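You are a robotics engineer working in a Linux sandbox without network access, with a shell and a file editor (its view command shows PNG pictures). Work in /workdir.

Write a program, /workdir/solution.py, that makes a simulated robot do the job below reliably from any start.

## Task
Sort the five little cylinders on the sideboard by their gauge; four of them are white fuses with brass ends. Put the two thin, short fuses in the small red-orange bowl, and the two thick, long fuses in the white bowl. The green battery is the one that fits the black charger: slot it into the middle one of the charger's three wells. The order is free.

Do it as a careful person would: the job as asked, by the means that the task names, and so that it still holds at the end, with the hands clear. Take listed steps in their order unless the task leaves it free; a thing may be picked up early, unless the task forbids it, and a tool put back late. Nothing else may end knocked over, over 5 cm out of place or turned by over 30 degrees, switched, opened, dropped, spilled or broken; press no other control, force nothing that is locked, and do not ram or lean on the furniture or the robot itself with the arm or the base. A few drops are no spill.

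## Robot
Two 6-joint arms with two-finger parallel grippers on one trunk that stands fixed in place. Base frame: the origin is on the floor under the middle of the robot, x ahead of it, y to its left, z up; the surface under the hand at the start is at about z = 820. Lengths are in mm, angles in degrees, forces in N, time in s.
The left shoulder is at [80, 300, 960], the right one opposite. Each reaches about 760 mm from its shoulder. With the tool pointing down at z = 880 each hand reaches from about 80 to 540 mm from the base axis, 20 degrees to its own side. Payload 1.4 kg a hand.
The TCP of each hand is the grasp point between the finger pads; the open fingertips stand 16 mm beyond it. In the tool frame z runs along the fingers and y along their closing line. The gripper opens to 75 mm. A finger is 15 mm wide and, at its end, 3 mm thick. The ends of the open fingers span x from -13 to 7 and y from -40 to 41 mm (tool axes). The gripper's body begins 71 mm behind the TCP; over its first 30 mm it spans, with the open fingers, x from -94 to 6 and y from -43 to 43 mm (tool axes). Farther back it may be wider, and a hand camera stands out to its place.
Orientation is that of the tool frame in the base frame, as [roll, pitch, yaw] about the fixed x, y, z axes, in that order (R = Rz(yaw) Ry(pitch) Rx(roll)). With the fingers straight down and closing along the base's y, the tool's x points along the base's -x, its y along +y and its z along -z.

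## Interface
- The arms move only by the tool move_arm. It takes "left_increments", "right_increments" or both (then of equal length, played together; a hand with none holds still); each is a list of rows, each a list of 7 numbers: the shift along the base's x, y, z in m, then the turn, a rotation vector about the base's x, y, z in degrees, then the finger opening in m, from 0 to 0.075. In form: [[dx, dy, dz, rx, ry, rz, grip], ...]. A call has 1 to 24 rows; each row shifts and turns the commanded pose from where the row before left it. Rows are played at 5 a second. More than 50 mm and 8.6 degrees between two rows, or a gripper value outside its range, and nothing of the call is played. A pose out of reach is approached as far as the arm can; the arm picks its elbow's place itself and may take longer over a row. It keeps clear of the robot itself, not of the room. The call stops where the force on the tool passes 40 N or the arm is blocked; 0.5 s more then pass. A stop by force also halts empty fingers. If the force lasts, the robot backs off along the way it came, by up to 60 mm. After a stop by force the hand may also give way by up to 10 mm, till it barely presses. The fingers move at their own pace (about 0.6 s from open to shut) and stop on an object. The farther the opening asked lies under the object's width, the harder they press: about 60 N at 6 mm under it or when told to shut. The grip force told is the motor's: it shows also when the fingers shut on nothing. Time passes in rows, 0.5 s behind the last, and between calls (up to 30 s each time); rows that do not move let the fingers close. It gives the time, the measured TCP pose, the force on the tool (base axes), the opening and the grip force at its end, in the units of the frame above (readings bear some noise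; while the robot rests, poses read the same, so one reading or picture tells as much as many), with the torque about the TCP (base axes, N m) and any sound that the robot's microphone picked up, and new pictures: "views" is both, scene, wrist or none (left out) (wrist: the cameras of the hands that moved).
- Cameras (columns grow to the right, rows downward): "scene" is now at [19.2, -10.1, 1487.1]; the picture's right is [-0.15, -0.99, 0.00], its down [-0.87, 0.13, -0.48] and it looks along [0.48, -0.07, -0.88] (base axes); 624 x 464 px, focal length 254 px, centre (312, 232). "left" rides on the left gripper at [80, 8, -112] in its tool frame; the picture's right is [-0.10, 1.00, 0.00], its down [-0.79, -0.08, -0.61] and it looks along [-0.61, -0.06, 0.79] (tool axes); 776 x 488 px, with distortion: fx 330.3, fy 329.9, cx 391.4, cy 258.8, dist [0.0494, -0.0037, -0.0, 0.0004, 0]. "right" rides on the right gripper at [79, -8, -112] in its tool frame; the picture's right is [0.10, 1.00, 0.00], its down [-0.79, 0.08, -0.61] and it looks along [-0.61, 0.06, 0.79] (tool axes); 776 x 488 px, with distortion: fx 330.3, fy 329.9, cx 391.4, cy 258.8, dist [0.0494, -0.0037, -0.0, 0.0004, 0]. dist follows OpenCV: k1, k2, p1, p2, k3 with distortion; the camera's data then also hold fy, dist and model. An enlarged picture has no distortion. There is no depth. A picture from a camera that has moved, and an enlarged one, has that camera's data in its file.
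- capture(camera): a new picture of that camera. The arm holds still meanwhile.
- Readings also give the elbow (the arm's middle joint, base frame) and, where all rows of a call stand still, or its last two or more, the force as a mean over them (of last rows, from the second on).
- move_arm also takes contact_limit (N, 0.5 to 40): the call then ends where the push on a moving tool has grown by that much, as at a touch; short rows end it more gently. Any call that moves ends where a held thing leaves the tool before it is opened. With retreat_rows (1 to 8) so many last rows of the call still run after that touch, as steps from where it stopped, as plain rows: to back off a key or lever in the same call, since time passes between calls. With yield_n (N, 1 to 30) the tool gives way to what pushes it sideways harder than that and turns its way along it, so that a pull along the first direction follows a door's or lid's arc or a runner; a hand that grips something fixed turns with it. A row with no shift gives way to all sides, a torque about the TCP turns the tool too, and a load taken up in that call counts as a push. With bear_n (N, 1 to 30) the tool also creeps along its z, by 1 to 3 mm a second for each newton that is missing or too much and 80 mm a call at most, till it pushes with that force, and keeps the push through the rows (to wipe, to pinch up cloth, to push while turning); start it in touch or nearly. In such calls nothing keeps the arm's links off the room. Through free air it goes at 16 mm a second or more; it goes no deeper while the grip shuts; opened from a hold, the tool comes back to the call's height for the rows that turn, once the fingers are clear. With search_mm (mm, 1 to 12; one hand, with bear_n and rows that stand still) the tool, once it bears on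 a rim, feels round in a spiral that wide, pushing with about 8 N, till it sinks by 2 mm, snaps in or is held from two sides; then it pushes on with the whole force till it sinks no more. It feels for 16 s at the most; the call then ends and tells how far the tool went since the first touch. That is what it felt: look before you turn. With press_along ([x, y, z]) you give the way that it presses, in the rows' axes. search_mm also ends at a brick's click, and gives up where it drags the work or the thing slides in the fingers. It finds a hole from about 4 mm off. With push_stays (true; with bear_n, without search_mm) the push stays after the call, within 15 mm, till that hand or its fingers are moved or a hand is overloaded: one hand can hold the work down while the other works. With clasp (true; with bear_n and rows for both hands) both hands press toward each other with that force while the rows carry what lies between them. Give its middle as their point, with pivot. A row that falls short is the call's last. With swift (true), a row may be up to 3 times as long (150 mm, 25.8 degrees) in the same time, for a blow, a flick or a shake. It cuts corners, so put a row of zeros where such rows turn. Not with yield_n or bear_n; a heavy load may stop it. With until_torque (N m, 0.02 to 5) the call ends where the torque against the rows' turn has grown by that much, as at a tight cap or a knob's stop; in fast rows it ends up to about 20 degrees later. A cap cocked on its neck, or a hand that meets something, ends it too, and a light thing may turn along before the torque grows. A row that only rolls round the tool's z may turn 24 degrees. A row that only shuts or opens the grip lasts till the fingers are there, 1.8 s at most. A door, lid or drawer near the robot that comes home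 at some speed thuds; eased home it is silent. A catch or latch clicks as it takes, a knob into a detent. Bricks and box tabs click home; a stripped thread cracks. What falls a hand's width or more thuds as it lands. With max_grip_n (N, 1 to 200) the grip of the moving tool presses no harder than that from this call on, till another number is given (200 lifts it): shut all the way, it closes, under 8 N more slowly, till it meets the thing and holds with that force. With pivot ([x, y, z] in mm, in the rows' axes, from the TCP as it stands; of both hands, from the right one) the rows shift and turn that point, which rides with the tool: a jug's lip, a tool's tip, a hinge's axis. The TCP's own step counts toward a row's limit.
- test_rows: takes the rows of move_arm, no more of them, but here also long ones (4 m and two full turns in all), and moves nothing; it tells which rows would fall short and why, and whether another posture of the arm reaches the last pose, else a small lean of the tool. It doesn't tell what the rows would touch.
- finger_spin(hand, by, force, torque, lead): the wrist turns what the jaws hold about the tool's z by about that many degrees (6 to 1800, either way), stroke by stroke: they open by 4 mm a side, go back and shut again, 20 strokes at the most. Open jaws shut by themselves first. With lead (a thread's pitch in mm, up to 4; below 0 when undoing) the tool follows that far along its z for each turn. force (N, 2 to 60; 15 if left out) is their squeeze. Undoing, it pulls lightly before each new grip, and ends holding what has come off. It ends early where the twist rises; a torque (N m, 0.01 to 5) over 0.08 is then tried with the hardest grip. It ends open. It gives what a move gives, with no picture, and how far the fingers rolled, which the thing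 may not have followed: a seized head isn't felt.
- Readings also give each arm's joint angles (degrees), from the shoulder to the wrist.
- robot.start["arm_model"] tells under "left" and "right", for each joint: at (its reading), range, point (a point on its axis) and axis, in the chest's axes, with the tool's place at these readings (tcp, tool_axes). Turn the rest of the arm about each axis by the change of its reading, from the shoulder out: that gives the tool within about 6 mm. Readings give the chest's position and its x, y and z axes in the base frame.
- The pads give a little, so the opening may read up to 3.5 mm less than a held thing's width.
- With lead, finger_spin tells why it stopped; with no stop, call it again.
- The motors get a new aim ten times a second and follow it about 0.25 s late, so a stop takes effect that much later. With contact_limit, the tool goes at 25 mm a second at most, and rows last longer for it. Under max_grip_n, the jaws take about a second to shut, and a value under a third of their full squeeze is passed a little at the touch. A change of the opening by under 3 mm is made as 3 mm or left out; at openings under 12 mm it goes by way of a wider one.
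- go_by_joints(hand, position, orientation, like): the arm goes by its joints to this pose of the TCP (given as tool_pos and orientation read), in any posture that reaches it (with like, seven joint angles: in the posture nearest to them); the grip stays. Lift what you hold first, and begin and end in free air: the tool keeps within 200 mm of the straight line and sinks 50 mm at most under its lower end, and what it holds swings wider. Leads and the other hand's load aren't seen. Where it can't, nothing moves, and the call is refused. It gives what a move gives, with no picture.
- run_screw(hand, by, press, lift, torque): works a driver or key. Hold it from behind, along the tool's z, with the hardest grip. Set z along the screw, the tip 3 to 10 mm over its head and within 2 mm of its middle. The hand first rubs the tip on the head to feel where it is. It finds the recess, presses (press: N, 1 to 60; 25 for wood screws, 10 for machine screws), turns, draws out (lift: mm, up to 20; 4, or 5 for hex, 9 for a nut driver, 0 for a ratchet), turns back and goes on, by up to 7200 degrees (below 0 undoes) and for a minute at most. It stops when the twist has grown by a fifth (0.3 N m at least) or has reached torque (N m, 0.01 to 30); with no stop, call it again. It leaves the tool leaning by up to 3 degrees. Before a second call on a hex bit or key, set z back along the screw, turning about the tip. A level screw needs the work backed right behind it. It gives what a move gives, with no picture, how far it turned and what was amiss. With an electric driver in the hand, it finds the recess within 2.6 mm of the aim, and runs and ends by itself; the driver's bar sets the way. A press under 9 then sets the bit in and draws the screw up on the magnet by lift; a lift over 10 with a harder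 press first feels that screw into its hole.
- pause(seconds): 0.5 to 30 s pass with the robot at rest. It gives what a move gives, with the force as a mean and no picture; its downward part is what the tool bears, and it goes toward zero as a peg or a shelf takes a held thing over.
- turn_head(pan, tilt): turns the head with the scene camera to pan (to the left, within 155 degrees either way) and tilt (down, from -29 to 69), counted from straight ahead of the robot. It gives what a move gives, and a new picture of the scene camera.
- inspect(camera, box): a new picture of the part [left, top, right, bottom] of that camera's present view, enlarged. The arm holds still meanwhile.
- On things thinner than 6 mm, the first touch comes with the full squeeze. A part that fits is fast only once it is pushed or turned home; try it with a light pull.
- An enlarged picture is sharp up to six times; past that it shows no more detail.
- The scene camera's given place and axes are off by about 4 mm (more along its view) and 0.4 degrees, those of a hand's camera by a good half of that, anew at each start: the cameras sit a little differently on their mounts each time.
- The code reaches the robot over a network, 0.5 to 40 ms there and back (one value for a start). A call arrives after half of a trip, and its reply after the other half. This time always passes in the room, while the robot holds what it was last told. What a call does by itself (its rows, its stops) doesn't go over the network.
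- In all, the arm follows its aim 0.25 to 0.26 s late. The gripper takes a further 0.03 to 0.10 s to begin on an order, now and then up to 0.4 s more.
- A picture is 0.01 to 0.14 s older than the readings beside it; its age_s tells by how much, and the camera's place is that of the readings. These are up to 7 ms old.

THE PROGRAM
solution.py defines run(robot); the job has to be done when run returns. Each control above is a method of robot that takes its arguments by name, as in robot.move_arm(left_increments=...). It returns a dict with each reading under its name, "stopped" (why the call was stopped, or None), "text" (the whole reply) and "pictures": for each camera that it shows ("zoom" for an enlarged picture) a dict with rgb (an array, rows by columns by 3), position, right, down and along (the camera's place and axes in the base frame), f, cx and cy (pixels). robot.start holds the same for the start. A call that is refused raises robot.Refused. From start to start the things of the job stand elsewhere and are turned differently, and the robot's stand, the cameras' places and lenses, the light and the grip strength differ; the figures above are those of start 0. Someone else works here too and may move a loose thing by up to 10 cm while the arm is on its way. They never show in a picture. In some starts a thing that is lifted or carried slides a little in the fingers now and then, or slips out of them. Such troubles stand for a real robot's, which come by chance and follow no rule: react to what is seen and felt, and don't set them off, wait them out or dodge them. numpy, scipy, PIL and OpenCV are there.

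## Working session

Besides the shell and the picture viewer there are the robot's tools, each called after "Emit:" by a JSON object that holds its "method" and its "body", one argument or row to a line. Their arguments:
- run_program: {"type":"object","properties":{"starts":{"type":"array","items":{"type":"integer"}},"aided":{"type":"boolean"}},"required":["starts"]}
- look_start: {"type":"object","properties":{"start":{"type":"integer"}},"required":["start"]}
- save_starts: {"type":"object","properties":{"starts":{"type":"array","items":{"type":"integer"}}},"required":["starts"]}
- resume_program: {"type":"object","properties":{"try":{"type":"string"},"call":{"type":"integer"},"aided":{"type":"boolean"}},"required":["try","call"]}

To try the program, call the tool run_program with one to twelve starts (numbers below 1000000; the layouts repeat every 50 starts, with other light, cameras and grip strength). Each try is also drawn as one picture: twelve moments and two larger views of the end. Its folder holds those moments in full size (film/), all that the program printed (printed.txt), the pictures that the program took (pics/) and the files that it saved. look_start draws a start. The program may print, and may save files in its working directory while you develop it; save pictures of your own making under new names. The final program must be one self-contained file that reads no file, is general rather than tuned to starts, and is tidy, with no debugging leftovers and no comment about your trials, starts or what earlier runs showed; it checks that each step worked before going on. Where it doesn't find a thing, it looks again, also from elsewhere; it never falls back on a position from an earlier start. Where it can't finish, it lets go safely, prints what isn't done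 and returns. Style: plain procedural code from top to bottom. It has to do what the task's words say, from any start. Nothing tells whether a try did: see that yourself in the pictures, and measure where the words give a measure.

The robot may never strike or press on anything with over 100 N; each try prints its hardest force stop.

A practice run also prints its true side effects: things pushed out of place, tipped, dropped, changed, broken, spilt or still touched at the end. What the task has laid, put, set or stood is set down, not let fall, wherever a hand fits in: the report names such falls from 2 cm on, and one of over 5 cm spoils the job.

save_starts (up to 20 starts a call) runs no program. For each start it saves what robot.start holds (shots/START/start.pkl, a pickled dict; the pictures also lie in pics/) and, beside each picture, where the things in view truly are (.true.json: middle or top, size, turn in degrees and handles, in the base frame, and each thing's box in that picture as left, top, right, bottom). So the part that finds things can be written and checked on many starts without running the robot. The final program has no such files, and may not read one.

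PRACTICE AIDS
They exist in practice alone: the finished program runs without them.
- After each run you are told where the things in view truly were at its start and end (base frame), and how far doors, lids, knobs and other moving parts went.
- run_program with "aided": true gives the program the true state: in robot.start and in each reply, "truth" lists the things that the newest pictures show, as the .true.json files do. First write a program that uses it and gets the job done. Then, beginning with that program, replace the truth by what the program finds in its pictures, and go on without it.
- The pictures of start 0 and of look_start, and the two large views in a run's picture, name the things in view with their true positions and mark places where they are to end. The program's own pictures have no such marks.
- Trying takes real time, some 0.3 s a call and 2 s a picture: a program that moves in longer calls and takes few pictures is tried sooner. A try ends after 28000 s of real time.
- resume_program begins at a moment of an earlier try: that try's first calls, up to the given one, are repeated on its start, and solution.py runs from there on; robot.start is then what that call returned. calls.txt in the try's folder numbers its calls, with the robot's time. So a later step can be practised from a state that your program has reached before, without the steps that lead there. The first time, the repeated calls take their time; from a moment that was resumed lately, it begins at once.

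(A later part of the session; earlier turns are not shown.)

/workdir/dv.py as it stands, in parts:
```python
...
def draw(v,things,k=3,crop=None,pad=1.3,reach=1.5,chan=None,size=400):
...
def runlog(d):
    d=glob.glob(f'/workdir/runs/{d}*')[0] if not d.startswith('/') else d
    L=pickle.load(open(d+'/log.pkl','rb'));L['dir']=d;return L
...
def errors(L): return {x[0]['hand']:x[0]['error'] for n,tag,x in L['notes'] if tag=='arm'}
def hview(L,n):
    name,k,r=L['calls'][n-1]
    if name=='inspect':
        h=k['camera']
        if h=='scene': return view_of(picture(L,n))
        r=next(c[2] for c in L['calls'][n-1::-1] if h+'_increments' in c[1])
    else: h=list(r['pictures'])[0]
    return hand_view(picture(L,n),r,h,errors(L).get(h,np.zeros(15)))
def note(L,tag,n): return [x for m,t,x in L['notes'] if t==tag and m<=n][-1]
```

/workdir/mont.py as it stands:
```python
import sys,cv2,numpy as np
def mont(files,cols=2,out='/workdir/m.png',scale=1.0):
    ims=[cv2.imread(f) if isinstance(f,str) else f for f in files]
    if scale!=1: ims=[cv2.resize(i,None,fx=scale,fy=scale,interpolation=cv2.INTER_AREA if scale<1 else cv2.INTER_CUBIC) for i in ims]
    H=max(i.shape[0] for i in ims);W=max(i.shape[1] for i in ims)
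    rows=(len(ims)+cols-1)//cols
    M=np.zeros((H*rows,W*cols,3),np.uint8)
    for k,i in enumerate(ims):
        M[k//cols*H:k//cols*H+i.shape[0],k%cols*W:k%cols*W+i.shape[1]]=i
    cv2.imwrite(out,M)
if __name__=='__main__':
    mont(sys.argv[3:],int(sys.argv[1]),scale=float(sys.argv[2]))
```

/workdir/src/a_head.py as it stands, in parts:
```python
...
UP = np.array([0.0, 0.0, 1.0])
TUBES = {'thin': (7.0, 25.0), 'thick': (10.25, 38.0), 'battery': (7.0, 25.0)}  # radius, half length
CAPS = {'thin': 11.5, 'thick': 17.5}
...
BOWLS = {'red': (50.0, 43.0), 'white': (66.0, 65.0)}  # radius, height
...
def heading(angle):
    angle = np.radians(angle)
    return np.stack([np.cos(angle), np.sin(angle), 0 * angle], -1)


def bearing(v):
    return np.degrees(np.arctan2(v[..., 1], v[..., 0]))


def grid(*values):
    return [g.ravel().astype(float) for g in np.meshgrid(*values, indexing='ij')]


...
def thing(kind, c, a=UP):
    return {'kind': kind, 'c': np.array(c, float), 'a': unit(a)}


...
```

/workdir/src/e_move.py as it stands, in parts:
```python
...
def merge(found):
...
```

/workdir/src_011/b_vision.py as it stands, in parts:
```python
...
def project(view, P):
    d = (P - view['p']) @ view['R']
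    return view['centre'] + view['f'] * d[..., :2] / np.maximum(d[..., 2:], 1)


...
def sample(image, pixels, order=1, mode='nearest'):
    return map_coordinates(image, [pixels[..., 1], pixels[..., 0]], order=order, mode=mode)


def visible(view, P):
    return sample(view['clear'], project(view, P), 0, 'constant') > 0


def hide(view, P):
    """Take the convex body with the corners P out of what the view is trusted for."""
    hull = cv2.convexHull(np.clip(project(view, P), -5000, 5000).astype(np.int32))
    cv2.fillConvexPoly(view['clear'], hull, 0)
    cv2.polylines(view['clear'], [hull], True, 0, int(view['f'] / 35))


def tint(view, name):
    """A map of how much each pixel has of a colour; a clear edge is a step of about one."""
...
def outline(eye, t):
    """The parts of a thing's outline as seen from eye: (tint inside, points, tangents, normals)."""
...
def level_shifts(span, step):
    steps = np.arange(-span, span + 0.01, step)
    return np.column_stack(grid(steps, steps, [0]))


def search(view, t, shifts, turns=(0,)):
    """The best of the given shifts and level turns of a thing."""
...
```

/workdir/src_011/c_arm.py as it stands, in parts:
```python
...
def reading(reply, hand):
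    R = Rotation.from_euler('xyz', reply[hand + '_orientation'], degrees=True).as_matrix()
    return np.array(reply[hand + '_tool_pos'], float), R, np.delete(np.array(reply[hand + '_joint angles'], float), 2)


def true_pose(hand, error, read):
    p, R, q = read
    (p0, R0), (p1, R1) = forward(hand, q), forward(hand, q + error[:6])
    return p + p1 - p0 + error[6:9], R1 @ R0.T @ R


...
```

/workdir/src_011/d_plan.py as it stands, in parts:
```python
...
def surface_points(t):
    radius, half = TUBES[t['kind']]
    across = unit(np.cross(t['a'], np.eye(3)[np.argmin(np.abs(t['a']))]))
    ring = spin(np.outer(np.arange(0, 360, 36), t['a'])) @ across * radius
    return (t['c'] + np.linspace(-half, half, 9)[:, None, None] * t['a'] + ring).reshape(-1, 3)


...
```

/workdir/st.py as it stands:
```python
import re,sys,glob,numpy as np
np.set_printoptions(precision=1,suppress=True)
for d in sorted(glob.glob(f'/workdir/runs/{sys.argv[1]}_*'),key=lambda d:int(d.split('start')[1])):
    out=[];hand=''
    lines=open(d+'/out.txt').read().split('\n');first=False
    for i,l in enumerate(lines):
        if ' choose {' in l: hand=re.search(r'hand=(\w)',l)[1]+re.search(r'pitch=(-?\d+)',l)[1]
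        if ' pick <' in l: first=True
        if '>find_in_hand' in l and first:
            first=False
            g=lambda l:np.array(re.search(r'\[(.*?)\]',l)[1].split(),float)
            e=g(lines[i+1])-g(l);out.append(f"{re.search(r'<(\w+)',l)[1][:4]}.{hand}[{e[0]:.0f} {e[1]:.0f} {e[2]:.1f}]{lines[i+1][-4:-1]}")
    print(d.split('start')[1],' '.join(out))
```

```bash
cd /workdir && cp src_011/*.py src/ && python3 st.py 011 && grep -h "find_in_hand\| pick " runs/011_start[2-5]/out.txt | cut -c1-110 | awk '/ pick /{c=0} {if(c<3)print; c++}' | head -90
```

```text
1 batt.r60[2 2 -1.8].71 thin.r15[-0 1 -2.3].63 thin.r35[3 1 -2.1].63 thic.l15[0 0 3.7].56 thic.r30[5 2 -5.7].64 thic.l10[0 0 3.4].58
2 batt.l60[1 -0 5.8].98 batt.r50[0 -1 5.3].87 thic.l25[2 0 3.2].52 thin.r10[-0 -1 4.1].56 thin.r35[-3 -1 7.1].52 thic.l30[5 0 -2.0].46
3 batt.r60[-1 -0 3.8].62 thic.l30[-0 0 4.0].54 thin.r30[-4 -0 6.5].59
4 batt.l60[1 -1 -2.5].99 thic.l10[5 -1 -0.5].54 batt.r60[-1 0 3.0].73 thin.r10[-0 -0 3.2].61 batt.l60[-1 -1 0.9].97 batt.r60[0 0 4.4].58 thin.r40[-2 -0 2.6].53 thic.r10[1 -0 4.1].67 thic.l15[0 -1 0.2].54
5 batt.l60[-0 -2 -3.0].94 thic.l10[-0 -2 0.7].55 thin.r25[-4 -1 6.0].63 thin.r35[1 -1 3.6].62 thic.r50[0 0 0.0]1]  thic.l10[2 -1 -2.6].61
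6 batt.l60[1 -2 -1.7].92 thic.l10[6 -1 -0.8].56 thin.r10[-3 -1 3.8].52 thin.r15[-4 -1 4.8].50 thic.l40[0 0 0.0]4] 
7 batt.l60[-0 -1 0.3].95 thic.l35[-1 -1 -1.4].51 thin.r10[2 2 -2.9].63 thin.r0[0 0 0.0]0]  thic.r45[0 0 0.0]1]  thic.r15[1 2 0.9].61 thic.l10[1 -1 0.3].59
8 batt.r60[-2 -1 3.7].72 thic.l25[2 -1 -1.0].61 thin.r15[-4 -0 4.8].55 thin.r10[-3 -0 4.1].65 thic.r35[2 -1 -3.7].48 thic.l10[2 -1 -3.3].53
 53  pick <battery [12.1 0.00 12.2] [-0.86 -0.00 -0.51] > 12.50
 55 >find_in_hand <battery [12.1 0.00 12.2] [-0.86 -0.00 -0.51] >
 55  find_in_hand <battery [13.3 -0.37 18.0] [-0.86 -0.00 -0.52] 0.98>
168  pick <battery [10.9 0.00 14.1] [-0.76 -0.00 -0.65] > 12.80
170 >find_in_hand <battery [10.9 0.00 14.1] [-0.76 -0.00 -0.65] >
170  find_in_hand <battery [11.1 -0.67 19.4] [-0.75 -0.00 -0.66] 0.87>
228  pick <thick [-0.25 -0.00 8.0] [0.91 0.00 -0.42] > 19.10
230 >find_in_hand <thick [-0.25 -0.00 8.0] [0.91 0.00 -0.42] >
230  find_in_hand <thick [1.9 0.36 11.2] [0.91 0.01 -0.42] 0.52>
256  pick <thin [0.82 -0.00 10.2] [0.98 0.00 -0.18] > 12.50
258 >find_in_hand <thin [0.82 -0.00 10.2] [0.98 0.00 -0.18] >
258  find_in_hand <thin [0.67 -0.83 14.3] [0.98 -0.00 -0.18] 0.56>
284  pick <thin [4.3 -0.00 13.2] [0.82 0.00 -0.57] > 12.10
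286 >find_in_hand <thin [4.3 -0.00 13.2] [0.82 0.00 -0.57] >
286  find_in_hand <thin [1.2 -0.97 20.3] [0.82 -0.00 -0.57] 0.52>
320  pick <thick [2.0 -0.00 9.7] [0.87 0.00 -0.50] > 18.90
324 >find_in_hand <thick [2.0 -0.00 9.7] [0.87 0.00 -0.50] >
324  find_in_hand <thick [6.7 0.05 7.7] [0.86 0.00 -0.51] 0.46>
 52  pick <battery [12.6 0.00 11.7] [-0.87 -0.00 -0.50] > 11.60
 55 >find_in_hand <battery [12.6 0.00 11.7] [-0.87 -0.00 -0.50] >
 55  find_in_hand <battery [11.6 -0.16 15.5] [-0.86 -0.00 -0.50] 0.62>
117  pick <thick [0.11 0.00 10.2] [0.86 -0.00 -0.50] > 19.00
119 >find_in_hand <thick [0.11 0.00 10.2] [0.86 -0.00 -0.50] >
119  find_in_hand <thick [-0.38 0.32 14.2] [0.87 0.00 -0.50] 0.54>
154  pick <thin [2.4 0.00 8.6] [0.86 -0.00 -0.51] > 12.40
156 >find_in_hand <thin [2.4 0.00 8.6] [0.86 -0.00 -0.51] >
156  find_in_hand <thin [-1.5 -0.02 15.1] [0.87 -0.00 -0.49] 0.59>
 55  pick <battery [14.5 -0.00 12.3] [-0.86 0.00 -0.50] > 12.60
 58 >find_in_hand <battery [14.5 -0.00 12.3] [-0.86 0.00 -0.50] >
 58  find_in_hand <battery [15.8 -0.80 9.8] [-0.87 0.01 -0.50] 0.99>
163  pick <thick [0.58 0.00 7.4] [0.99 0.00 -0.17] > 19.30
165 >find_in_hand <thick [0.58 0.00 7.4] [0.99 0.00 -0.17] >
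165  find_in_hand <thick [5.2 -0.81 6.9] [0.99 0.00 -0.17] 0.54>
195  pick <battery [13.3 0.00 10.5] [-0.87 -0.00 -0.50] > 12.60
197 >find_in_hand <battery [13.3 0.00 10.5] [-0.87 -0.00 -0.50] >
197  find_in_hand <battery [12.2 0.01 13.5] [-0.87 -0.01 -0.50] 0.73>
308  pick <thin [1.9 0.00 11.8] [0.99 0.00 -0.17] > 12.90
311 >find_in_hand <thin [1.9 0.00 11.8] [0.99 0.00 -0.17] >
311  find_in_hand <thin [1.6 -0.27 15.0] [0.99 -0.00 -0.15] 0.61>
341  pick <battery [11.0 -0.00 12.2] [-0.86 0.00 -0.51] > 12.60
344 >find_in_hand <battery [11.0 -0.00 12.2] [-0.86 0.00 -0.51] >
344  find_in_hand <battery [10.1 -0.84 13.1] [-0.86 0.00 -0.51] 0.97>
448  pick <battery [13.1 -0.00 11.1] [-0.87 -0.00 -0.50] > 12.60
450 >find_in_hand <battery [13.1 -0.00 11.1] [-0.87 -0.00 -0.50] >
450  find_in_hand <battery [13.2 0.11 15.5] [-0.86 0.00 -0.50] 0.58>
500  pick <thin [6.4 -0.00 12.5] [0.76 0.00 -0.65] > 12.60
503 >find_in_hand <thin [6.4 -0.00 12.5] [0.76 0.00 -0.65] >
503  find_in_hand <thin [4.1 -0.19 15.1] [0.77 -0.00 -0.64] 0.53>
535 !! TROUBLE in pick the fingers do not get down to the thick fuse
553  pick <thick [0.17 -0.00 8.7] [0.98 0.00 -0.18] > 19.30
555 >find_in_hand <thick [0.17 -0.00 8.7] [0.98 0.00 -0.18] >
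555  find_in_hand <thick [0.74 -0.37 12.8] [0.99 0.00 -0.16] 0.67>
580  pick <thick [0.34 -0.00 8.2] [0.97 0.00 -0.26] > 19.30
583 >find_in_hand <thick [0.34 -0.00 8.2] [0.97 0.00 -0.26] >
583  find_in_hand <thick [0.80 -0.81 8.4] [0.96 0.00 -0.27] 0.54>
 54  pick <battery [12.1 -0.00 11.4] [-0.87 -0.00 -0.50] > 12.50
 57 >find_in_hand <battery [12.1 -0.00 11.4] [-0.87 -0.00 -0.50] >
 57  find_in_hand <battery [11.6 -1.6 8.4] [-0.87 -0.00 -0.50] 0.94>
110  pick <thick [1.1 0.00 8.1] [0.99 -0.00 -0.17] > 19.40
113 >find_in_hand <thick [1.1 0.00 8.1] [0.99 -0.00 -0.17] >
113  find_in_hand <thick [0.61 -1.5 8.8] [0.99 0.00 -0.17] 0.55>
142  pick <thin [3.2 0.00 12.4] [0.90 0.00 -0.43] > 12.30
145 >find_in_hand <thin [3.2 0.00 12.4] [0.90 0.00 -0.43] >
145  find_in_hand <thin [-0.60 -0.89 18.4] [0.91 0.00 -0.41] 0.63>
178  pick <thin [5.6 -0.00 12.5] [0.81 0.00 -0.58] > 12.50
181 >find_in_hand <thin [5.6 -0.00 12.5] [0.81 0.00 -0.58] >
181  find_in_hand <thin [6.6 -0.76 16.1] [0.95 0.01 -0.33] 0.62>
215  pick <thick [3.8 0.00 9.0] [0.70 0.00 -0.71] > 19.20
218 >find_in_hand <thick [3.8 0.00 9.0] [0.70 0.00 -0.71] >
218  find_in_hand <thick [3.8 0.00 9.0] [0.70 0.00 -0.71] >
249  pick <thick [0.68 -0.00 12.3] [0.98 -0.00 -0.17] > 19.40
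252 >find_in_hand <thick [0.68 -0.00 12.3] [0.98 -0.00 -0.17] >
252  find_in_hand <thick [2.4 -1.3 9.7] [0.98 0.00 -0.18] 0.61>
```

```bash
cd /workdir && cat > ih.py <<'EOF'
from dv import *
import re
def tr(L,n,kind,near):
    nm={'thin':'30 A','thick':'60 A','battery':'recharge'}[kind]
    c=[t for t in L['calls'][n-1][2].get('truth',[]) if nm in t['name']]
    return min(c,key=lambda t:np.linalg.norm(np.array(t['middle'])-near)) if c else None
if __name__=='__main__':
  for s in range(1,9):
    L=runlog(f'{sys.argv[1]}_start{s}');E=errors(L)
    lines=open(L['dir']+'/out.txt').read().split('\n')
    first=False
    for i,l in enumerate(lines):
        if ' pick <' in l: first=True
        if '>find_in_hand' in l and first:
            first=False;n=int(l.split()[0]);kind=re.search(r'<(\w+)',l)[1]
            g=lambda l:np.array(re.search(r'\[(.*?)\]',l)[1].split(),float)
            name,k,r=L['calls'][n-1];h='left' if 'left_increments' in k else 'right'
            p,R=true_pose(h,E[h],reading(r,h));t=tr(L,n,kind,p)
            if t is None: continue
            T=(np.array(t['middle'])-p)@R
            print(s,h[0],kind[:4],n,'true-plan',T-g(l),'true-est',T-g(lines[i+1]),'vert',(R@(T-g(l)))[2].round(1),(R@(T-g(lines[i+1])))[2].round(1),t.get('size'))
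EOF
python3 ih.py 011
```

```text
Traceback (most recent call last):
  File "/workdir/ih.py", line 18, in <module>
    p,R=true_pose(h,E[h],reading(r,h));t=tr(L,n,kind,p)
                                         ~~^^^^^^^^^^^^
  File "/workdir/ih.py", line 6, in tr
    return min(c,key=lambda t:np.linalg.norm(np.array(t['middle'])-near)) if c else None
           ~~~^^^^^^^^^^^^^^^^^^^^^^^^^^^^^^^^^^^^^^^^^^^^^^^^^^^^^^^^^^^
  File "/workdir/ih.py", line 6, in <lambda>
    return min(c,key=lambda t:np.linalg.norm(np.array(t['middle'])-near)) if c else None
                                                      ~^^^^^^^^^^
KeyError: 'middle'
```

```bash
cd /workdir && python3 - <<'EOF'
from dv import *
L=runlog('011_start2')
for t in L['calls'][229][2]['truth']: print(t)
EOF
```

```text
{'name': '30 A cartridge fuse', 'centre': [436.0, -309.0, 827.0], 'size': [14.0, 50.0, 14.0], 'yaw': -143.0, 'tilt': 0, 'foot_top_z': [820.0, 834.0]}
{'name': 'salsa bowl', 'centre': [545.0, -312.0, 842.0], 'size': [100.0, 100.0, 43.0], 'yaw': -159.0, 'tilt': 0, 'foot_top_z': [820.0, 863.0]}
{'name': '30 A cartridge fuse', 'centre': [451.0, 96.0, 827.0], 'size': [14.0, 50.0, 14.0], 'yaw': 75.0, 'tilt': 0, 'foot_top_z': [820.0, 834.0]}
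{'name': '60 A cartridge fuse', 'centre': [452.0, -156.0, 830.0], 'size': [21.0, 76.0, 21.0], 'yaw': -138.0, 'tilt': 0, 'foot_top_z': [820.0, 841.0]}
{'name': 'soup bowl', 'centre': [524.0, 307.0, 852.0], 'size': [132.0, 132.0, 65.0], 'yaw': 96.0, 'tilt': 0, 'foot_top_z': [820.0, 885.0]}
{'name': '60 A cartridge fuse', 'centre': [521.0, 296.0, 908.0], 'size': [21.0, 76.0, 21.0], 'yaw': 91.0, 'tilt': 2, 'foot_top_z': [896.0, 919.0]}
{'name': 'rechargeable battery', 'centre': [649.0, -31.0, 857.0], 'size': [14.0, 14.0, 50.0], 'yaw': 145.0, 'tilt': 0, 'foot_top_z': [832.0, 882.0]}
{'name': 'charger well 2', 'top': [650.0, -30.0, 832.0], 'size': [18.0, 18.0], 'yaw': -90.0}
{'name': 'vaporiser switch', 'centre': [624.0, 190.0, 832.0], 'handles': [[624.0, 190.0, 832.0]], 'moves': 'slides', 'axis': [-0.01, 0.0, 1.0], 'now': -0.0, 'shut_open': [0.0, 8.0]}
{'name': 'torch switch', 'centre': [656.0, 438.0, 866.0], 'handles': [[656.0, 438.0, 866.0]], 'moves': 'slides', 'axis': [0.98, -0.17, 0.0], 'now': 0.0, 'shut_open': [0.0, 14.0]}
{'name': 'key card', 'centre': [490.0, 480.0, 821.0], 'size': [54.0, 85.0, 1.0], 'yaw': 102.0, 'tilt': 0, 'foot_top_z': [820.0, 821.0]}
{'name': 'mosquito vaporiser', 'centre': [680.0, 190.0, 835.0], 'size': [100.0, 100.0, 30.0], 'yaw': -90.0, 'tilt': 1, 'foot_top_z': [820.0, 851.0]}
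{'name': 'dynamo torch', 'centre': [697.0, 431.0, 840.0], 'size': [56.0, 146.0, 41.0], 'yaw': -100.0, 'tilt': 0, 'foot_top_z': [820.0, 861.0]}
{'name': 'sideboard top drawer', 'centre': [537.0, 367.0, 652.0], 'handles': [[352.0, 366.0, 695.0]], 'moves': 'slides', 'axis': [-1.0, 0.0, 0.0], 'now': 0.0, 'shut_open': [0.0, 312.0]}
{'name': 'torch crank', 'centre': [766.0, 418.0, 874.0], 'handles': [[775.0, 417.0, 883.0]], 'moves': 'turns', 'axis': [0.0, 0.0, 1.0], 'pivot': [734.0, 424.0, 860.0], 'now': -0.0, 'shut_open': [0.0, 360.0]}
{'name': 'mosquito vaporiser cord', 'centre': [793.0, 200.0, 884.0], 'corners': [[730.0, 190.0, 831.0], [730.0, 190.0, 831.0], [829.0, 211.0, 965.0], [829.0, 211.0, 965.0]], 'top_z': 971.0}
```

```bash
cd /workdir && sed -i "s/'middle'/'centre'/g; s/,t.get('size'))/)/" ih.py && python3 ih.py 011
```

```text
1 r batt 56 true-plan [-1.8 15.1  2.2] true-est [-3.8 13.6  4. ] vert 0.5 1.3
1 r thin 189 true-plan [-0.1 13.4 -1.3] true-est [ 0.2 12.2  1. ] vert 1.3 -1.0
1 r thin 219 true-plan [ 3.8 13.9 -6.2] true-est [ 0.9 12.7 -4.1] vert 3.1 2.9
1 l thic 249 true-plan [ 7.3  8.  -3.6] true-est [ 7.2  7.6 -7.3] vert 1.8 5.5
1 r thic 282 true-plan [-3.4  8.6  1.9] true-est [-8.8  7.1  7.6] vert -0.1 -2.5
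1 l thic 312 true-plan [ 7.3  8.1 -3.3] true-est [ 7.2  7.7 -6.7] vert 2.1 5.5
2 l batt 55 true-plan [-6.1 -3.7  7.8] true-est [-7.3 -3.3  2. ] vert 1.3 5.3
2 r batt 170 true-plan [-4.  -3.3  1.9] true-est [-4.2 -2.7 -3.4] vert 1.8 5.4
2 l thic 230 true-plan [-4.3 -6.4  2.1] true-est [-6.5 -6.8 -1.1] vert -0.2 3.6
2 r thin 258 true-plan [-1.5 -2.4 -1.5] true-est [-1.4 -1.6 -5.6] vert 1.8 5.8
2 r thin 286 true-plan [-2.1 -0.8  0.1] true-est [ 1.   0.1 -7. ] vert 1.1 5.2
2 l thic 324 true-plan [-4.1 -6.3 -0.1] true-est [-8.8 -6.3  1.9] vert 1.0 1.5
3 r batt 55 true-plan [-4.5 -7.7  9.9] true-est [-3.5 -7.6  6.1] vert -1.1 -0.0
3 l thic 119 true-plan [-3.4 -8.1  1.3] true-est [-3.  -8.4 -2.7] vert 0.5 3.8
3 r thin 156 true-plan [-0.6 -4.1  0.7] true-est [ 3.3 -4.1 -5.8] vert -0.3 3.5
4 l batt 58 true-plan [-3.5 -6.7  0.3] true-est [-4.8 -5.9  2.8] vert 2.9 2.7
4 l thic 165 true-plan [-3.8 -8.4  0.3] true-est [-8.4 -7.6  0.8] vert 0.2 0.3
4 r batt 197 true-plan [ 0.6 -6.6 -2.9] true-est [ 1.7 -6.6 -5.9] vert 0.9 1.5
4 r thin 311 true-plan [ 0.2 -3.4 -3. ] true-est [ 0.5 -3.1 -6.2] vert 2.9 6.0
4 l batt 344 true-plan [-2.4 -6.3 -1.4] true-est [-1.5 -5.5 -2.3] vert 2.8 2.5
4 r batt 450 true-plan [-3.5 -9.9 13.1] true-est [ -3.6 -10.    8.7] vert -3.8 -1.5
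4 r thin 503 true-plan [-1.1 -4.1 -5.4] true-est [ 1.2 -3.9 -8. ] vert 5.0 5.5
4 r thic 555 true-plan [-4.7 -4.4  0.9] true-est [-5.3 -4.  -3.2] vert -0.1 4.1
4 l thic 583 true-plan [-8.7 -8.8  1.1] true-est [-9.1 -8.   0.9] vert 1.0 1.3
5 l batt 57 true-plan [ 2.8 -0.3 -7.4] true-est [ 3.3  1.3 -4.4] vert 1.3 -0.7
5 l thic 113 true-plan [ 2.8 -0.3 -1.8] true-est [ 3.3  1.2 -2.5] vert 1.4 2.1
5 r thin 145 true-plan [ 2.9  2.8 -4.2] true-est [  6.7   3.7 -10.2] vert 2.7 6.7
5 r thin 181 true-plan [ 7.6  2.4 -1.4] true-est [ 6.6  3.1 -5. ] vert -2.1 1.4
5 r thic 218 true-plan [ 3.6  0.6 -4.4] true-est [ 3.6  0.6 -4.4] vert 0.6 0.6
5 l thic 252 true-plan [ 4.1 -0.2 -4.9] true-est [ 2.4  1.1 -2.3] vert 4.2 1.9
6 l batt 57 true-plan [-4.   0.4  0.9] true-est [-5.1  2.1  2.6] vert 3.0 3.1
6 l thic 109 true-plan [-5.   0.2  0.5] true-est [-11.1   1.5   1.3] vert 0.3 0.5
6 r thin 139 true-plan [-3.6  4.7 -1.7] true-est [-0.7  5.7 -5.5] vert 2.2 5.5
6 r thin 182 true-plan [-3.1  5.5  1.4] true-est [ 0.6  6.6 -3.4] vert 0.4 4.3
6 l thic 209 true-plan [-7.9  1.5  3.4] true-est [-7.9  1.5  3.4] vert 2.1 2.1
7 l batt 56 true-plan [-4.1 -1.2  1.8] true-est [-3.7 -0.5  1.5] vert 2.6 2.4
7 l thic 103 true-plan [-5.8 -4.3 -0.6] true-est [-4.9 -3.8  0.8] vert 3.7 2.1
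7 r thin 137 true-plan [-0.1  2.1 -3.4] true-est [-2.4  0.1 -0.5] vert 3.3 0.8
7 r thin 169 true-plan [-5.6  1.6 -0.3] true-est [-5.6  1.6 -0.3] vert 0.3 0.3
7 r thic 204 true-plan [ 6.1 -9.7  3.7] true-est [ 6.1 -9.7  3.7] vert -6.9 -6.9
7 r thic 233 true-plan [-3.6  2.2  3.7] true-est [-4.8  0.7  2.8] vert -2.7 -1.5
7 l thic 262 true-plan [-5.8 -4.1 -0.8] true-est [-6.9 -3.4 -1.1] vert 1.1 1.6
8 r batt 57 true-plan [ 2.2  0.4 -4.1] true-est [ 3.8  1.  -7.8] vert 0.2 0.6
8 l thic 105 true-plan [ 6.1 -4.6 -3.3] true-est [ 3.6 -3.9 -2.3] vert 0.6 0.7
8 r thin 143 true-plan [ 7.8  0.4 -2.6] true-est [11.8  0.6 -7.4] vert 0.6 4.3
8 r thin 173 true-plan [ 9.1 -2.2 -3.2] true-est [11.7 -1.7 -7.3] vert 1.7 5.3
8 r thic 203 true-plan [ 2.9 -7.  -0.1] true-est [ 1.2 -6.2  3.6] vert -1.5 -3.6
8 l thic 240 true-plan [ 3.4 -3.5 -0.2] true-est [ 1.3 -2.7  3.1] vert 0.3 -2.8
```

```bash
cd /workdir && cat > bw.py <<'EOF'
from dv import *
def bowl_cases(run,starts):
    out=[]
    for s in starts:
        L=runlog(f'{run}_start{s}')
        for n,tag,x in L['notes']:
            if tag=='tubes_in':
                name,k,r=L['calls'][n-1]
                rr=next(c[2] for c in L['calls'][n-1::-1] if c[0]=='move_arm');h=next('left' if 'left_increments' in c[1] else 'right' for c in L['calls'][n-1::-1] if c[0]=='move_arm')
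                T=r.get('truth',[]);B=[t for t in T if ('salsa' if x[0]['kind']=='red' else 'soup') in t['name']]
                if not B: continue
                B=np.array(B[0]['centre']);B[2]=820
                F=[(np.array(t['centre'])-B,t['yaw'],t['tilt']) for t in T if 'fuse' in t['name'] and np.linalg.norm((np.array(t['centre'])-B)[:2])<50 and t['centre'][2]<870]
                out.append(dict(s=s,L=L,n=n,bowl=x[0],found=x[1],F=F,empty=rr[h+'_gripper_width']>60))
    return out
if __name__=='__main__':
    C=bowl_cases('011',range(1,9));ims=[];seen=set()
    for c in C:
        key=(c['s'],c['bowl']['kind'],len(c['F']))
        if c['empty'] and key not in seen:
            seen.add(key)
            print(c['s'],c['n'],c['bowl']['kind'],len(c['found']),c['F'])
            if len(c['F'])==2:
                v=hview(c['L'],c['n']);ims.append(draw(v,[],crop=c['bowl'],pad=1.1,size=330))
    mont(ims,5)
EOF
python3 bw.py
```

```text
1 198 red 0 [(array([-1.,  3., 14.]), 84.0, 16)]
1 229 red 1 [(array([ 3., -5., 14.]), 85.0, 45), (array([ 1., 12., 14.]), 86.0, 63)]
1 262 white 1 [(array([ 1.,  0., 19.]), 85.0, 23)]
1 321 white 1 [(array([ -4., -17.,  24.]), 82.0, 14), (array([ 2.,  2., 19.]), 85.0, 24)]
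2 240 white 1 [(array([ 1.,  0., 19.]), 97.0, 9)]
2 267 red 0 [(array([-4.,  2., 14.]), -91.0, 8)]
2 298 red 2 [(array([ 2.,  8., 14.]), -93.0, 27), (array([ -3., -10.,  14.]), 85.0, 63)]
2 333 white 1 [(array([-1., 19., 24.]), -83.0, 8), (array([ 1.,  0., 19.]), 97.0, 10)]
3 129 white 1 [(array([-1.,  3., 19.]), -94.0, 4)]
3 166 red 1 [(array([-3., -2., 14.]), 77.0, 5)]
4 175 white 1 [(array([ 1.,  0., 19.]), 89.0, 5)]
4 320 red 0 [(array([-2., -2., 14.]), 102.0, 10)]
4 512 red 1 [(array([ 2., -2., 14.]), 103.0, 9), (array([-1., -3., 28.]), 102.0, 9)]
4 593 white 1 [(array([-1., 16., 23.]), 95.0, 38), (array([ 2., -4., 19.]), 94.0, 8)]
5 123 white 1 [(array([-1.,  0., 19.]), 100.0, 3)]
5 156 red 1 [(array([-4., -4., 14.]), 99.0, 8)]
5 195 red 2 [(array([ -2., -11.,  14.]), 91.0, 9), (array([-4., 10., 14.]), -80.0, 9)]
5 261 white 1 [(array([-4., 17., 23.]), 104.0, 12), (array([ 0., -3., 19.]), 105.0, 4)]
6 120 white 1 [(array([-1.,  2., 20.]), -77.0, 3)]
6 148 red 1 [(array([-4., -4., 14.]), -83.0, 26)]
6 190 red 2 [(array([-4.,  7., 14.]), 98.0, 9), (array([-1., -9., 14.]), -77.0, 9)]
6 217 white 2 [(array([ -4., -14.,  22.]), -81.0, 26), (array([ 0.,  7., 20.]), -82.0, 8)]
7 112 white 1 [(array([ 0.,  0., 19.]), 78.0, 9)]
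7 146 red 0 [(array([-2., -2., 14.]), -101.0, 4)]
7 183 red 2 [(array([ 2., 14., 14.]), 80.0, 9), (array([ -3., -13.,  14.]), -106.0, 7)]
7 270 white 2 [(array([ 2., 18., 23.]), -101.0, 26), (array([-1., -2., 20.]), 78.0, 4)]
8 114 white 1 [(array([ 0.,  1., 19.]), -97.0, 6)]
8 154 red 1 [(array([-1., -1., 14.]), -91.0, 135)]
8 182 red 2 [(array([ -1., -14.,  14.]), -91.0, 130), (array([-1., 10., 14.]), -83.0, 9)]
8 248 white 0 [(array([ -2., -14.,  23.]), 83.0, 45), (array([ 0.,  6., 19.]), -97.0, 3)]
```

View /workdir/m.png

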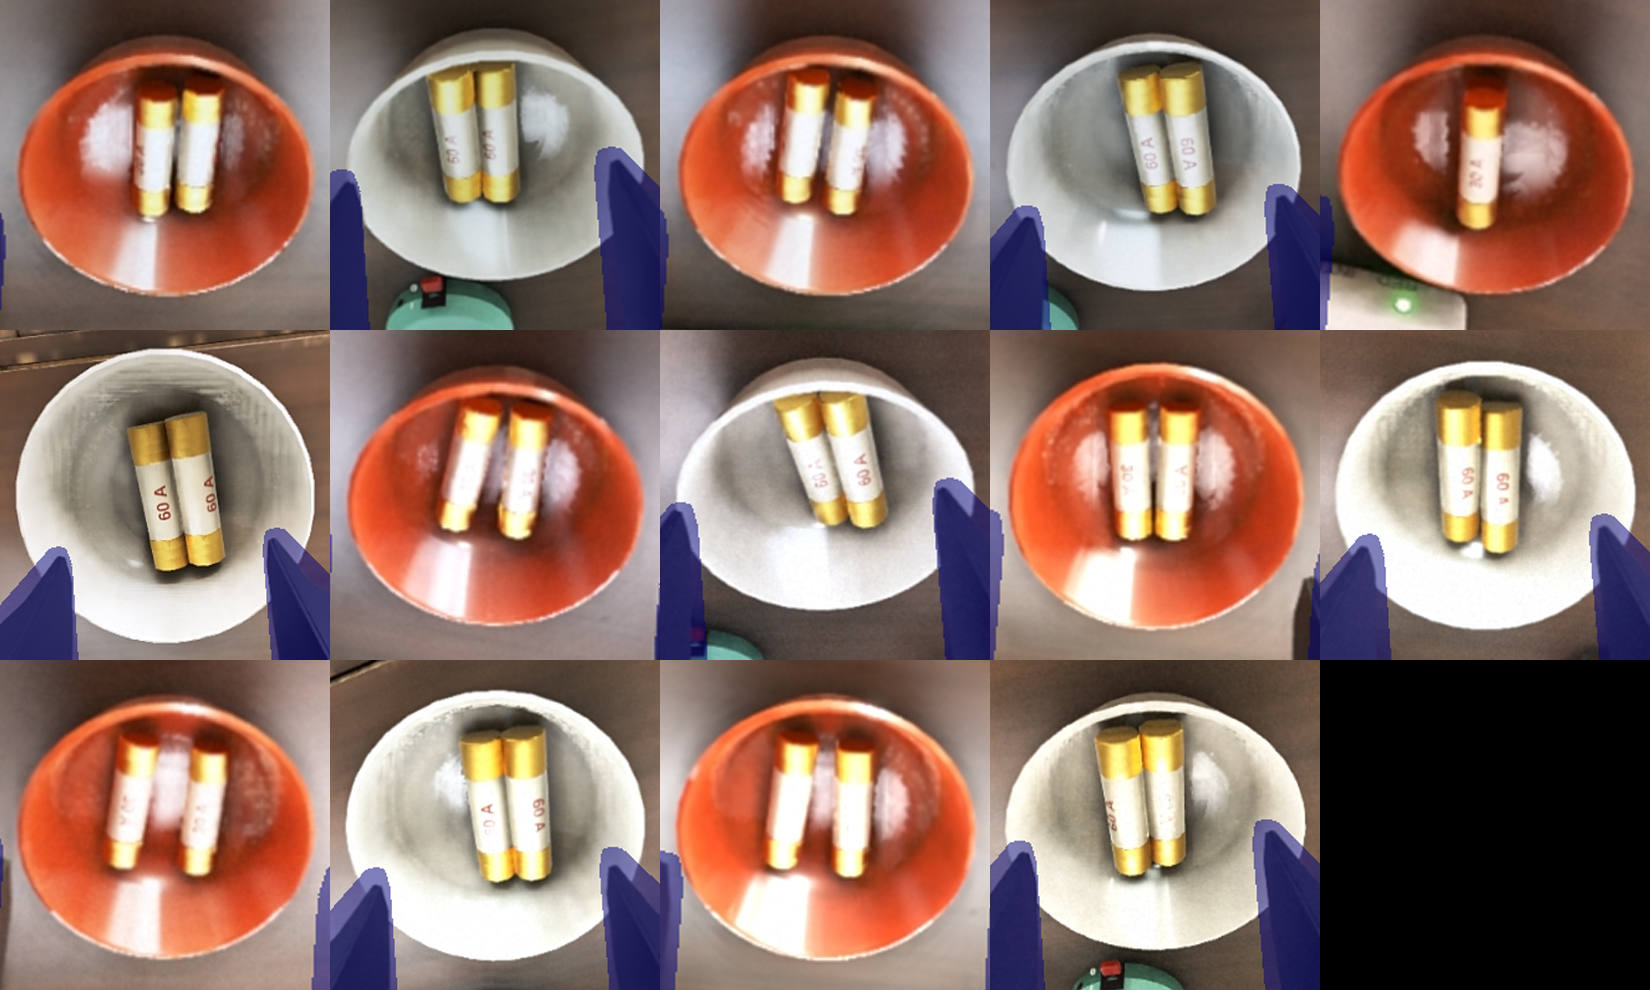

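```bash
cd /workdir && cat > bw2.py <<'EOF'
from bw import *
def brass_cover(view, t, shifts, start, end, aside):
    """For each shift of a lying fuse, how much brass shows on a stretch of it, or so many radii aside."""
    radius = TUBES[t['kind']][0]
    along, across = grid(np.linspace(start, end, 6)[1:-1], radius * np.array(aside))
    P = t['c'] + 0.5 * radius * UP + np.outer(along, t['a']) + np.outer(across, np.cross(UP, t['a']))
    P = P + shifts[:, None]
    return np.mean(sample(tint(view, 'brass'), project(view, P)) * visible(view, P), 1)

def fuses_in(view, bowl,least=0.3):
    """The fuses in a bowl, told by their brass alone, as touching ones have no clear outline."""
    guesses, shifts = [], level_shifts(30, 1.5)
    for kind, cap in CAPS.items():
        radius, half = TUBES[kind]
        for turn in range(0, 180, 6):
            t = thing(kind, bowl['c'] + 2 * radius * UP, heading(turn))
            caps = [brass_cover(view, t, shifts, way * half, way * (half - cap), (-0.7, 0, 0.7)) for way in (-1, 1)]
            beside = [sum(brass_cover(view, t, shifts, way * half, way * (half - cap), [1.3 * side]) for way in (-1, 1))
                      for side in (-1, 1)]
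            score = np.min(caps, 0) - brass_cover(view, t, shifts, cap - half, half - cap, [0]) - 0.2 * np.min(beside, 0)
            guesses += [dict(t, c=t['c'] + shifts[i], score=score[i]) for i in np.flatnonzero(score > least)]
    return merge(guesses)
def mouth_view(view,bowl):
    radius, height = BOWLS[bowl['kind']]
    mouth = np.zeros_like(view['clear'])
    rim = project(view, bowl['c'] + height * UP + radius * heading(np.arange(0.0, 360, 10)))
    cv2.fillConvexPoly(mouth, cv2.convexHull(np.clip(rim, -5000, 5000).astype(np.int32)), 1)
    return dict(view, clear=view['clear'] & mouth)
if __name__=='__main__':
  C=bowl_cases('011',range(1,9));seen=set()
  for c in C:
    key=(c['s'],c['bowl']['kind'],len(c['F']),c['empty'])
    if key in seen: continue
    seen.add(key)
    v=hview(c['L'],c['n'])
    if not c['empty']: hide(v,surface_points(note(c['L'],'inhand',c['n'])[0]))
    t0=time.time();f=fuses_in(mouth_view(v,c['bowl']),c['bowl'],0.15)
    print(c['s'],c['n'],c['bowl']['kind'],'after' if c['empty'] else 'hover',[(x[0][:2].tolist(),(x[1]+90)%180) for x in c['F']],'|',[(t['kind'],(t['c']-c['bowl']['c'])[:2].tolist(),round(float(bearing(t['a']))),round(float(t['score']),2)) for t in f],'%.1f'%(time.time()-t0))
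EOF
python3 bw2.py
```

```text
1 189 red hover [] | [] 0.7
1 198 red after [([-1.0, 3.0], 174.0)] | [('thin', [3.0, 4.5], 0, 0.63)] 0.7
1 219 red hover [([-1.0, 3.0], 174.0)] | [('thin', [3.0, 3.0], 168, 0.67)] 0.7
1 229 red after [([3.0, -5.0], 175.0), ([1.0, 12.0], 176.0)] | [('thin', [3.0, 10.5], 174, 0.9), ('thin', [6.0, -3.0], 174, 0.73), ('thin', [4.5, 21.0], 174, 0.23), ('thin', [6.0, -13.5], 174, 0.15)] 0.7
1 249 white hover [] | [] 0.7
1 262 white after [([1.0, 0.0], 175.0)] | [('thick', [3.0, 0.0], 174, 0.98), ('thick', [-3.0, -15.0], 174, 0.29), ('thick', [1.5, 14.999999999999972], 174, 0.29)] 0.7
1 312 white hover [([1.0, 0.0], 175.0)] | [('thick', [0.0, 0.0], 174, 0.98), ('thick', [-4.5, -15.0], 174, 0.31), ('thick', [-1.5, 14.999999999999972], 174, 0.28)] 0.7
1 321 white after [([-4.0, -17.0], 172.0), ([2.0, 2.0], 175.0)] | [('thick', [3.0, 1.5], 174, 0.97), ('thick', [0.0, -16.5], 174, 0.95), ('thick', [0.0, 18.0], 174, 0.29)] 0.7
2 230 white hover [] | [] 0.7
2 240 white after [([1.0, 0.0], 7.0)] | [('thick', [1.5, 0.0], 6, 1.0), ('thick', [-3.0, 15.0], 6, 0.33), ('thick', [0.0, -15.0], 6, 0.33)] 0.7
2 258 red hover [] | [] 0.6
2 267 red after [([-4.0, 2.0], 179.0)] | [('thin', [-1.5, 0.0], 0, 0.54), ('thin', [-1.5, 10.5], 0, 0.31)] 0.6
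2 286 red hover [([-4.0, 2.0], 179.0)] | [('thin', [0.0, 0.0], 0, 0.66), ('thin', [0.0, 10.5], 0, 0.26)] 0.6
2 298 red after [([2.0, 8.0], 177.0), ([-3.0, -10.0], 175.0)] | [('thin', [0.0, -4.5], 162, 0.65), ('thin', [4.5, 12.0], 0, 0.52), ('thin', [-1.5, -18.0], 174, 0.26)] 0.6
2 324 white hover [([1.0, 0.0], 7.0)] | [('thick', [-1.5, -3.0], 174, 0.17)] 0.5
2 333 white after [([-1.0, 19.0], 7.0), ([1.0, 0.0], 7.0)] | [('thick', [1.5, 0.0], 6, 1.0), ('thick', [4.5, 18.0], 6, 1.0), ('thick', [1.5, -15.0], 6, 0.33)] 0.7
3 119 white hover [] | [] 0.7
3 129 white after [([-1.0, 3.0], 176.0)] | [('thick', [-1.5, 3.0], 174, 0.92), ('thick', [-1.5, 18.0], 174, 0.28), ('thick', [-3.0, -12.0], 174, 0.2)] 0.7
3 156 red hover [] | [] 0.7
3 166 red after [([-3.0, -2.0], 167.0)] | [('thin', [0.0, -4.5], 168, 0.65), ('thin', [0.0, 6.0], 168, 0.28)] 0.7
4 165 white hover [] | [] 0.7
4 175 white after [([1.0, 0.0], 179.0)] | [('thick', [1.5, 0.0], 0, 0.96), ('thick', [-1.5, 15.0], 0, 0.29), ('thick', [1.5, -15.0], 0, 0.28)] 0.7
4 311 red hover [] | [] 0.7
4 320 red after [([-2.0, -2.0], 12.0)] | [('thin', [0.0, 1.5], 12, 0.67), ('thin', [1.5, -9.0], 12, 0.33)] 0.7
4 503 red hover [([-2.0, -2.0], 12.0)] | [('thin', [1.5, 4.5], 12, 0.32), ('thin', [3.0, -6.0], 12, 0.3)] 0.7
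4 512 red after [([2.0, -2.0], 13.0), ([-1.0, -3.0], 12.0)] | [('thin', [10.5, 0.0], 12, 0.81), ('thin', [15.0, -9.0], 12, 0.21), ('thin', [6.0, 9.0], 12, 0.18)] 0.6
4 583 white hover [([1.0, 0.0], 179.0)] | [] 0.7
4 593 white after [([-1.0, 16.0], 5.0), ([2.0, -4.0], 4.0)] | [('thick', [0.0, -3.0], 6, 0.89), ('thick', [1.5, 16.5], 6, 0.89), ('thick', [3.0, -18.0], 6, 0.3), ('thick', [-7.5, 30.0], 6, 0.24)] 0.7
5 113 white hover [] | [] 0.6
5 123 white after [([-1.0, 0.0], 10.0)] | [('thick', [-3.0, 0.0], 12, 0.83), ('thick', [3.0, -13.5], 12, 0.33), ('thick', [-9.0, 13.5], 12, 0.21)] 0.5
5 145 red hover [] | [] 0.6
5 156 red after [([-4.0, -4.0], 9.0)] | [('thin', [-1.5, -6.0], 12, 0.63), ('thin', [-3.0, 4.5], 12, 0.32)] 0.6
5 181 red hover [([-4.0, -4.0], 9.0)] | [('thin', [0.0, 0.0], 6, 0.64), ('thin', [0.0, -10.5], 6, 0.2)] 0.6
5 195 red after [([-2.0, -11.0], 1.0), ([-4.0, 10.0], 10.0)] | [('thin', [-1.5, 9.0], 6, 0.7), ('thin', [1.5, -9.0], 6, 0.6)] 0.6
5 252 white hover [([-1.0, 0.0], 10.0)] | [] 0.6
5 261 white after [([-4.0, 17.0], 14.0), ([0.0, -3.0], 15.0)] | [('thick', [0.0, 18.0], 12, 1.0), ('thick', [0.0, -1.5], 18, 0.91), ('thick', [6.0, -15.0], 18, 0.33)] 0.8
6 109 white hover [] | [] 0.6
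6 120 white after [([-1.0, 2.0], 13.0)] | [('thick', [0.0, 1.5], 12, 0.98), ('thick', [-6.0, 16.5], 12, 0.31), ('thick', [1.5, -13.5], 12, 0.23)] 0.7
6 139 red hover [] | [] 0.7
6 148 red after [([-4.0, -4.0], 7.0)] | [('thin', [-1.5, 0.0], 6, 0.59), ('thin', [0.0, -10.500000000000028], 6, 0.33)] 0.8
6 182 red hover [([-4.0, -4.0], 7.0)] | [('thin', [0.0, -3.0], 6, 0.76)] 0.7
6 190 red after [([-4.0, 7.0], 8.0), ([-1.0, -9.0], 13.0)] | [('thin', [-3.0, 6.0], 6, 0.95), ('thin', [0.0, -7.500000000000028], 18, 0.81), ('thin', [-1.5, 16.5], 6, 0.26), ('thin', [4.5, -16.50000000000003], 18, 0.16)] 0.8
6 209 white hover [([-1.0, 2.0], 13.0)] | [('thick', [9.0, 4.5], 12, 0.53)] 0.7
6 217 white after [([-4.0, -14.0], 9.0), ([0.0, 7.0], 8.0)] | [('thick', [0.0, 7.5], 6, 0.98), ('thick', [-3.0, -13.5], 6, 0.95), ('thick', [-1.5, -28.5], 6, 0.3), ('thick', [-1.5, 22.5], 6, 0.27)] 0.7
7 103 white hover [] | [] 0.6
7 112 white after [([0.0, 0.0], 168.0)] | [('thick', [0.0, 0.0], 168, 0.99), ('thick', [-1.5, -15.0], 168, 0.33), ('thick', [3.0, 15.0], 168, 0.31)] 0.7
7 137 red hover [] | [] 0.7
7 146 red after [([-2.0, -2.0], 169.0)] | [('thin', [1.5, 1.5], 168, 0.41), ('thin', [0.0, -9.0], 168, 0.32)] 0.7
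7 169 red hover [([-2.0, -2.0], 169.0)] | [('thin', [-1.5, -3.0], 162, 0.18)] 0.7
7 183 red after [([2.0, 14.0], 170.0), ([-3.0, -13.0], 164.0)] | [('thin', [4.5, 15.0], 174, 0.65), ('thin', [0.0, -12.0], 156, 0.57)] 0.6
7 262 white hover [([-1.0, 1.0], 170.0)] | [('thick', [0.0, -1.5], 168, 0.79), ('thick', [0.0, 13.5], 168, 0.25), ('thick', [-25.5, -22.5], 126, 0.16)] 0.6
7 270 white after [([2.0, 18.0], 169.0), ([-1.0, -2.0], 168.0)] | [('thick', [0.0, 0.0], 168, 0.94), ('thick', [7.5, 18.0], 168, 0.87), ('thick', [0.0, -15.0], 168, 0.32)] 0.7
8 105 white hover [] | [('thick', [10.5, -4.5], 66, 0.22), ('thick', [24.0, -13.5], 66, 0.17)] 0.6
8 114 white after [([0.0, 1.0], 173.0)] | [('thick', [-1.5, 0.0], 174, 0.92), ('thick', [-4.5, 16.50000000000003], 174, 0.31), ('thick', [-10.5, -13.5], 174, 0.19)] 0.6
8 143 red hover [] | [] 0.6
8 154 red after [([-1.0, -1.0], 179.0)] | [('thin', [1.5, -3.0], 0, 0.55), ('thin', [0.0, 7.5], 0, 0.33)] 0.7
8 173 red hover [([-1.0, -1.0], 179.0)] | [('thin', [1.5, 0.0], 174, 0.64)] 0.7
8 182 red after [([-1.0, -14.0], 179.0), ([-1.0, 10.0], 7.0)] | [('thin', [1.5, 10.5], 6, 0.56), ('thin', [1.5, -13.5], 0, 0.53)] 0.7
8 240 white hover [([0.0, 1.0], 173.0)] | [('thick', [0.0, 0.0], 174, 0.87), ('thick', [-6.0, 16.50000000000003], 174, 0.32), ('thick', [4.5, -27.0], 18, 0.25), ('thin', [-16.5, -12.0], 174, 0.19)] 0.7
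8 248 white after [([-2.0, -14.0], 173.0), ([0.0, 6.0], 173.0)] | [('thick', [0.0, 6.0], 174, 0.89), ('thick', [1.5, -13.5], 174, 0.88), ('thick', [-1.5, 21.0], 174, 0.31), ('thick', [0.0, -28.5], 174, 0.26)] 0.8
```

```bash
cd /workdir && python3 - <<'EOF'
from bw2 import *
C=bowl_cases('011',range(1,9));ims=[];ims2=[];ims3=[]
for s,n in ((7,146),(2,267),(8,182),(4,503),(7,169),(2,298)):
    c=[c for c in C if c['s']==s and c['n']==n][0]
    v=hview(c['L'],c['n'])
    if not c['empty']: hide(v,surface_points(note(c['L'],'inhand',c['n'])[0]))
    ims.append(draw(v,[],crop=c['bowl'],pad=0.9,size=280));ims2.append(draw(v,[],crop=c['bowl'],pad=0.9,size=280,chan='brass'))
mont(ims+ims2,6)
EOF
```

```text
(no output)
```

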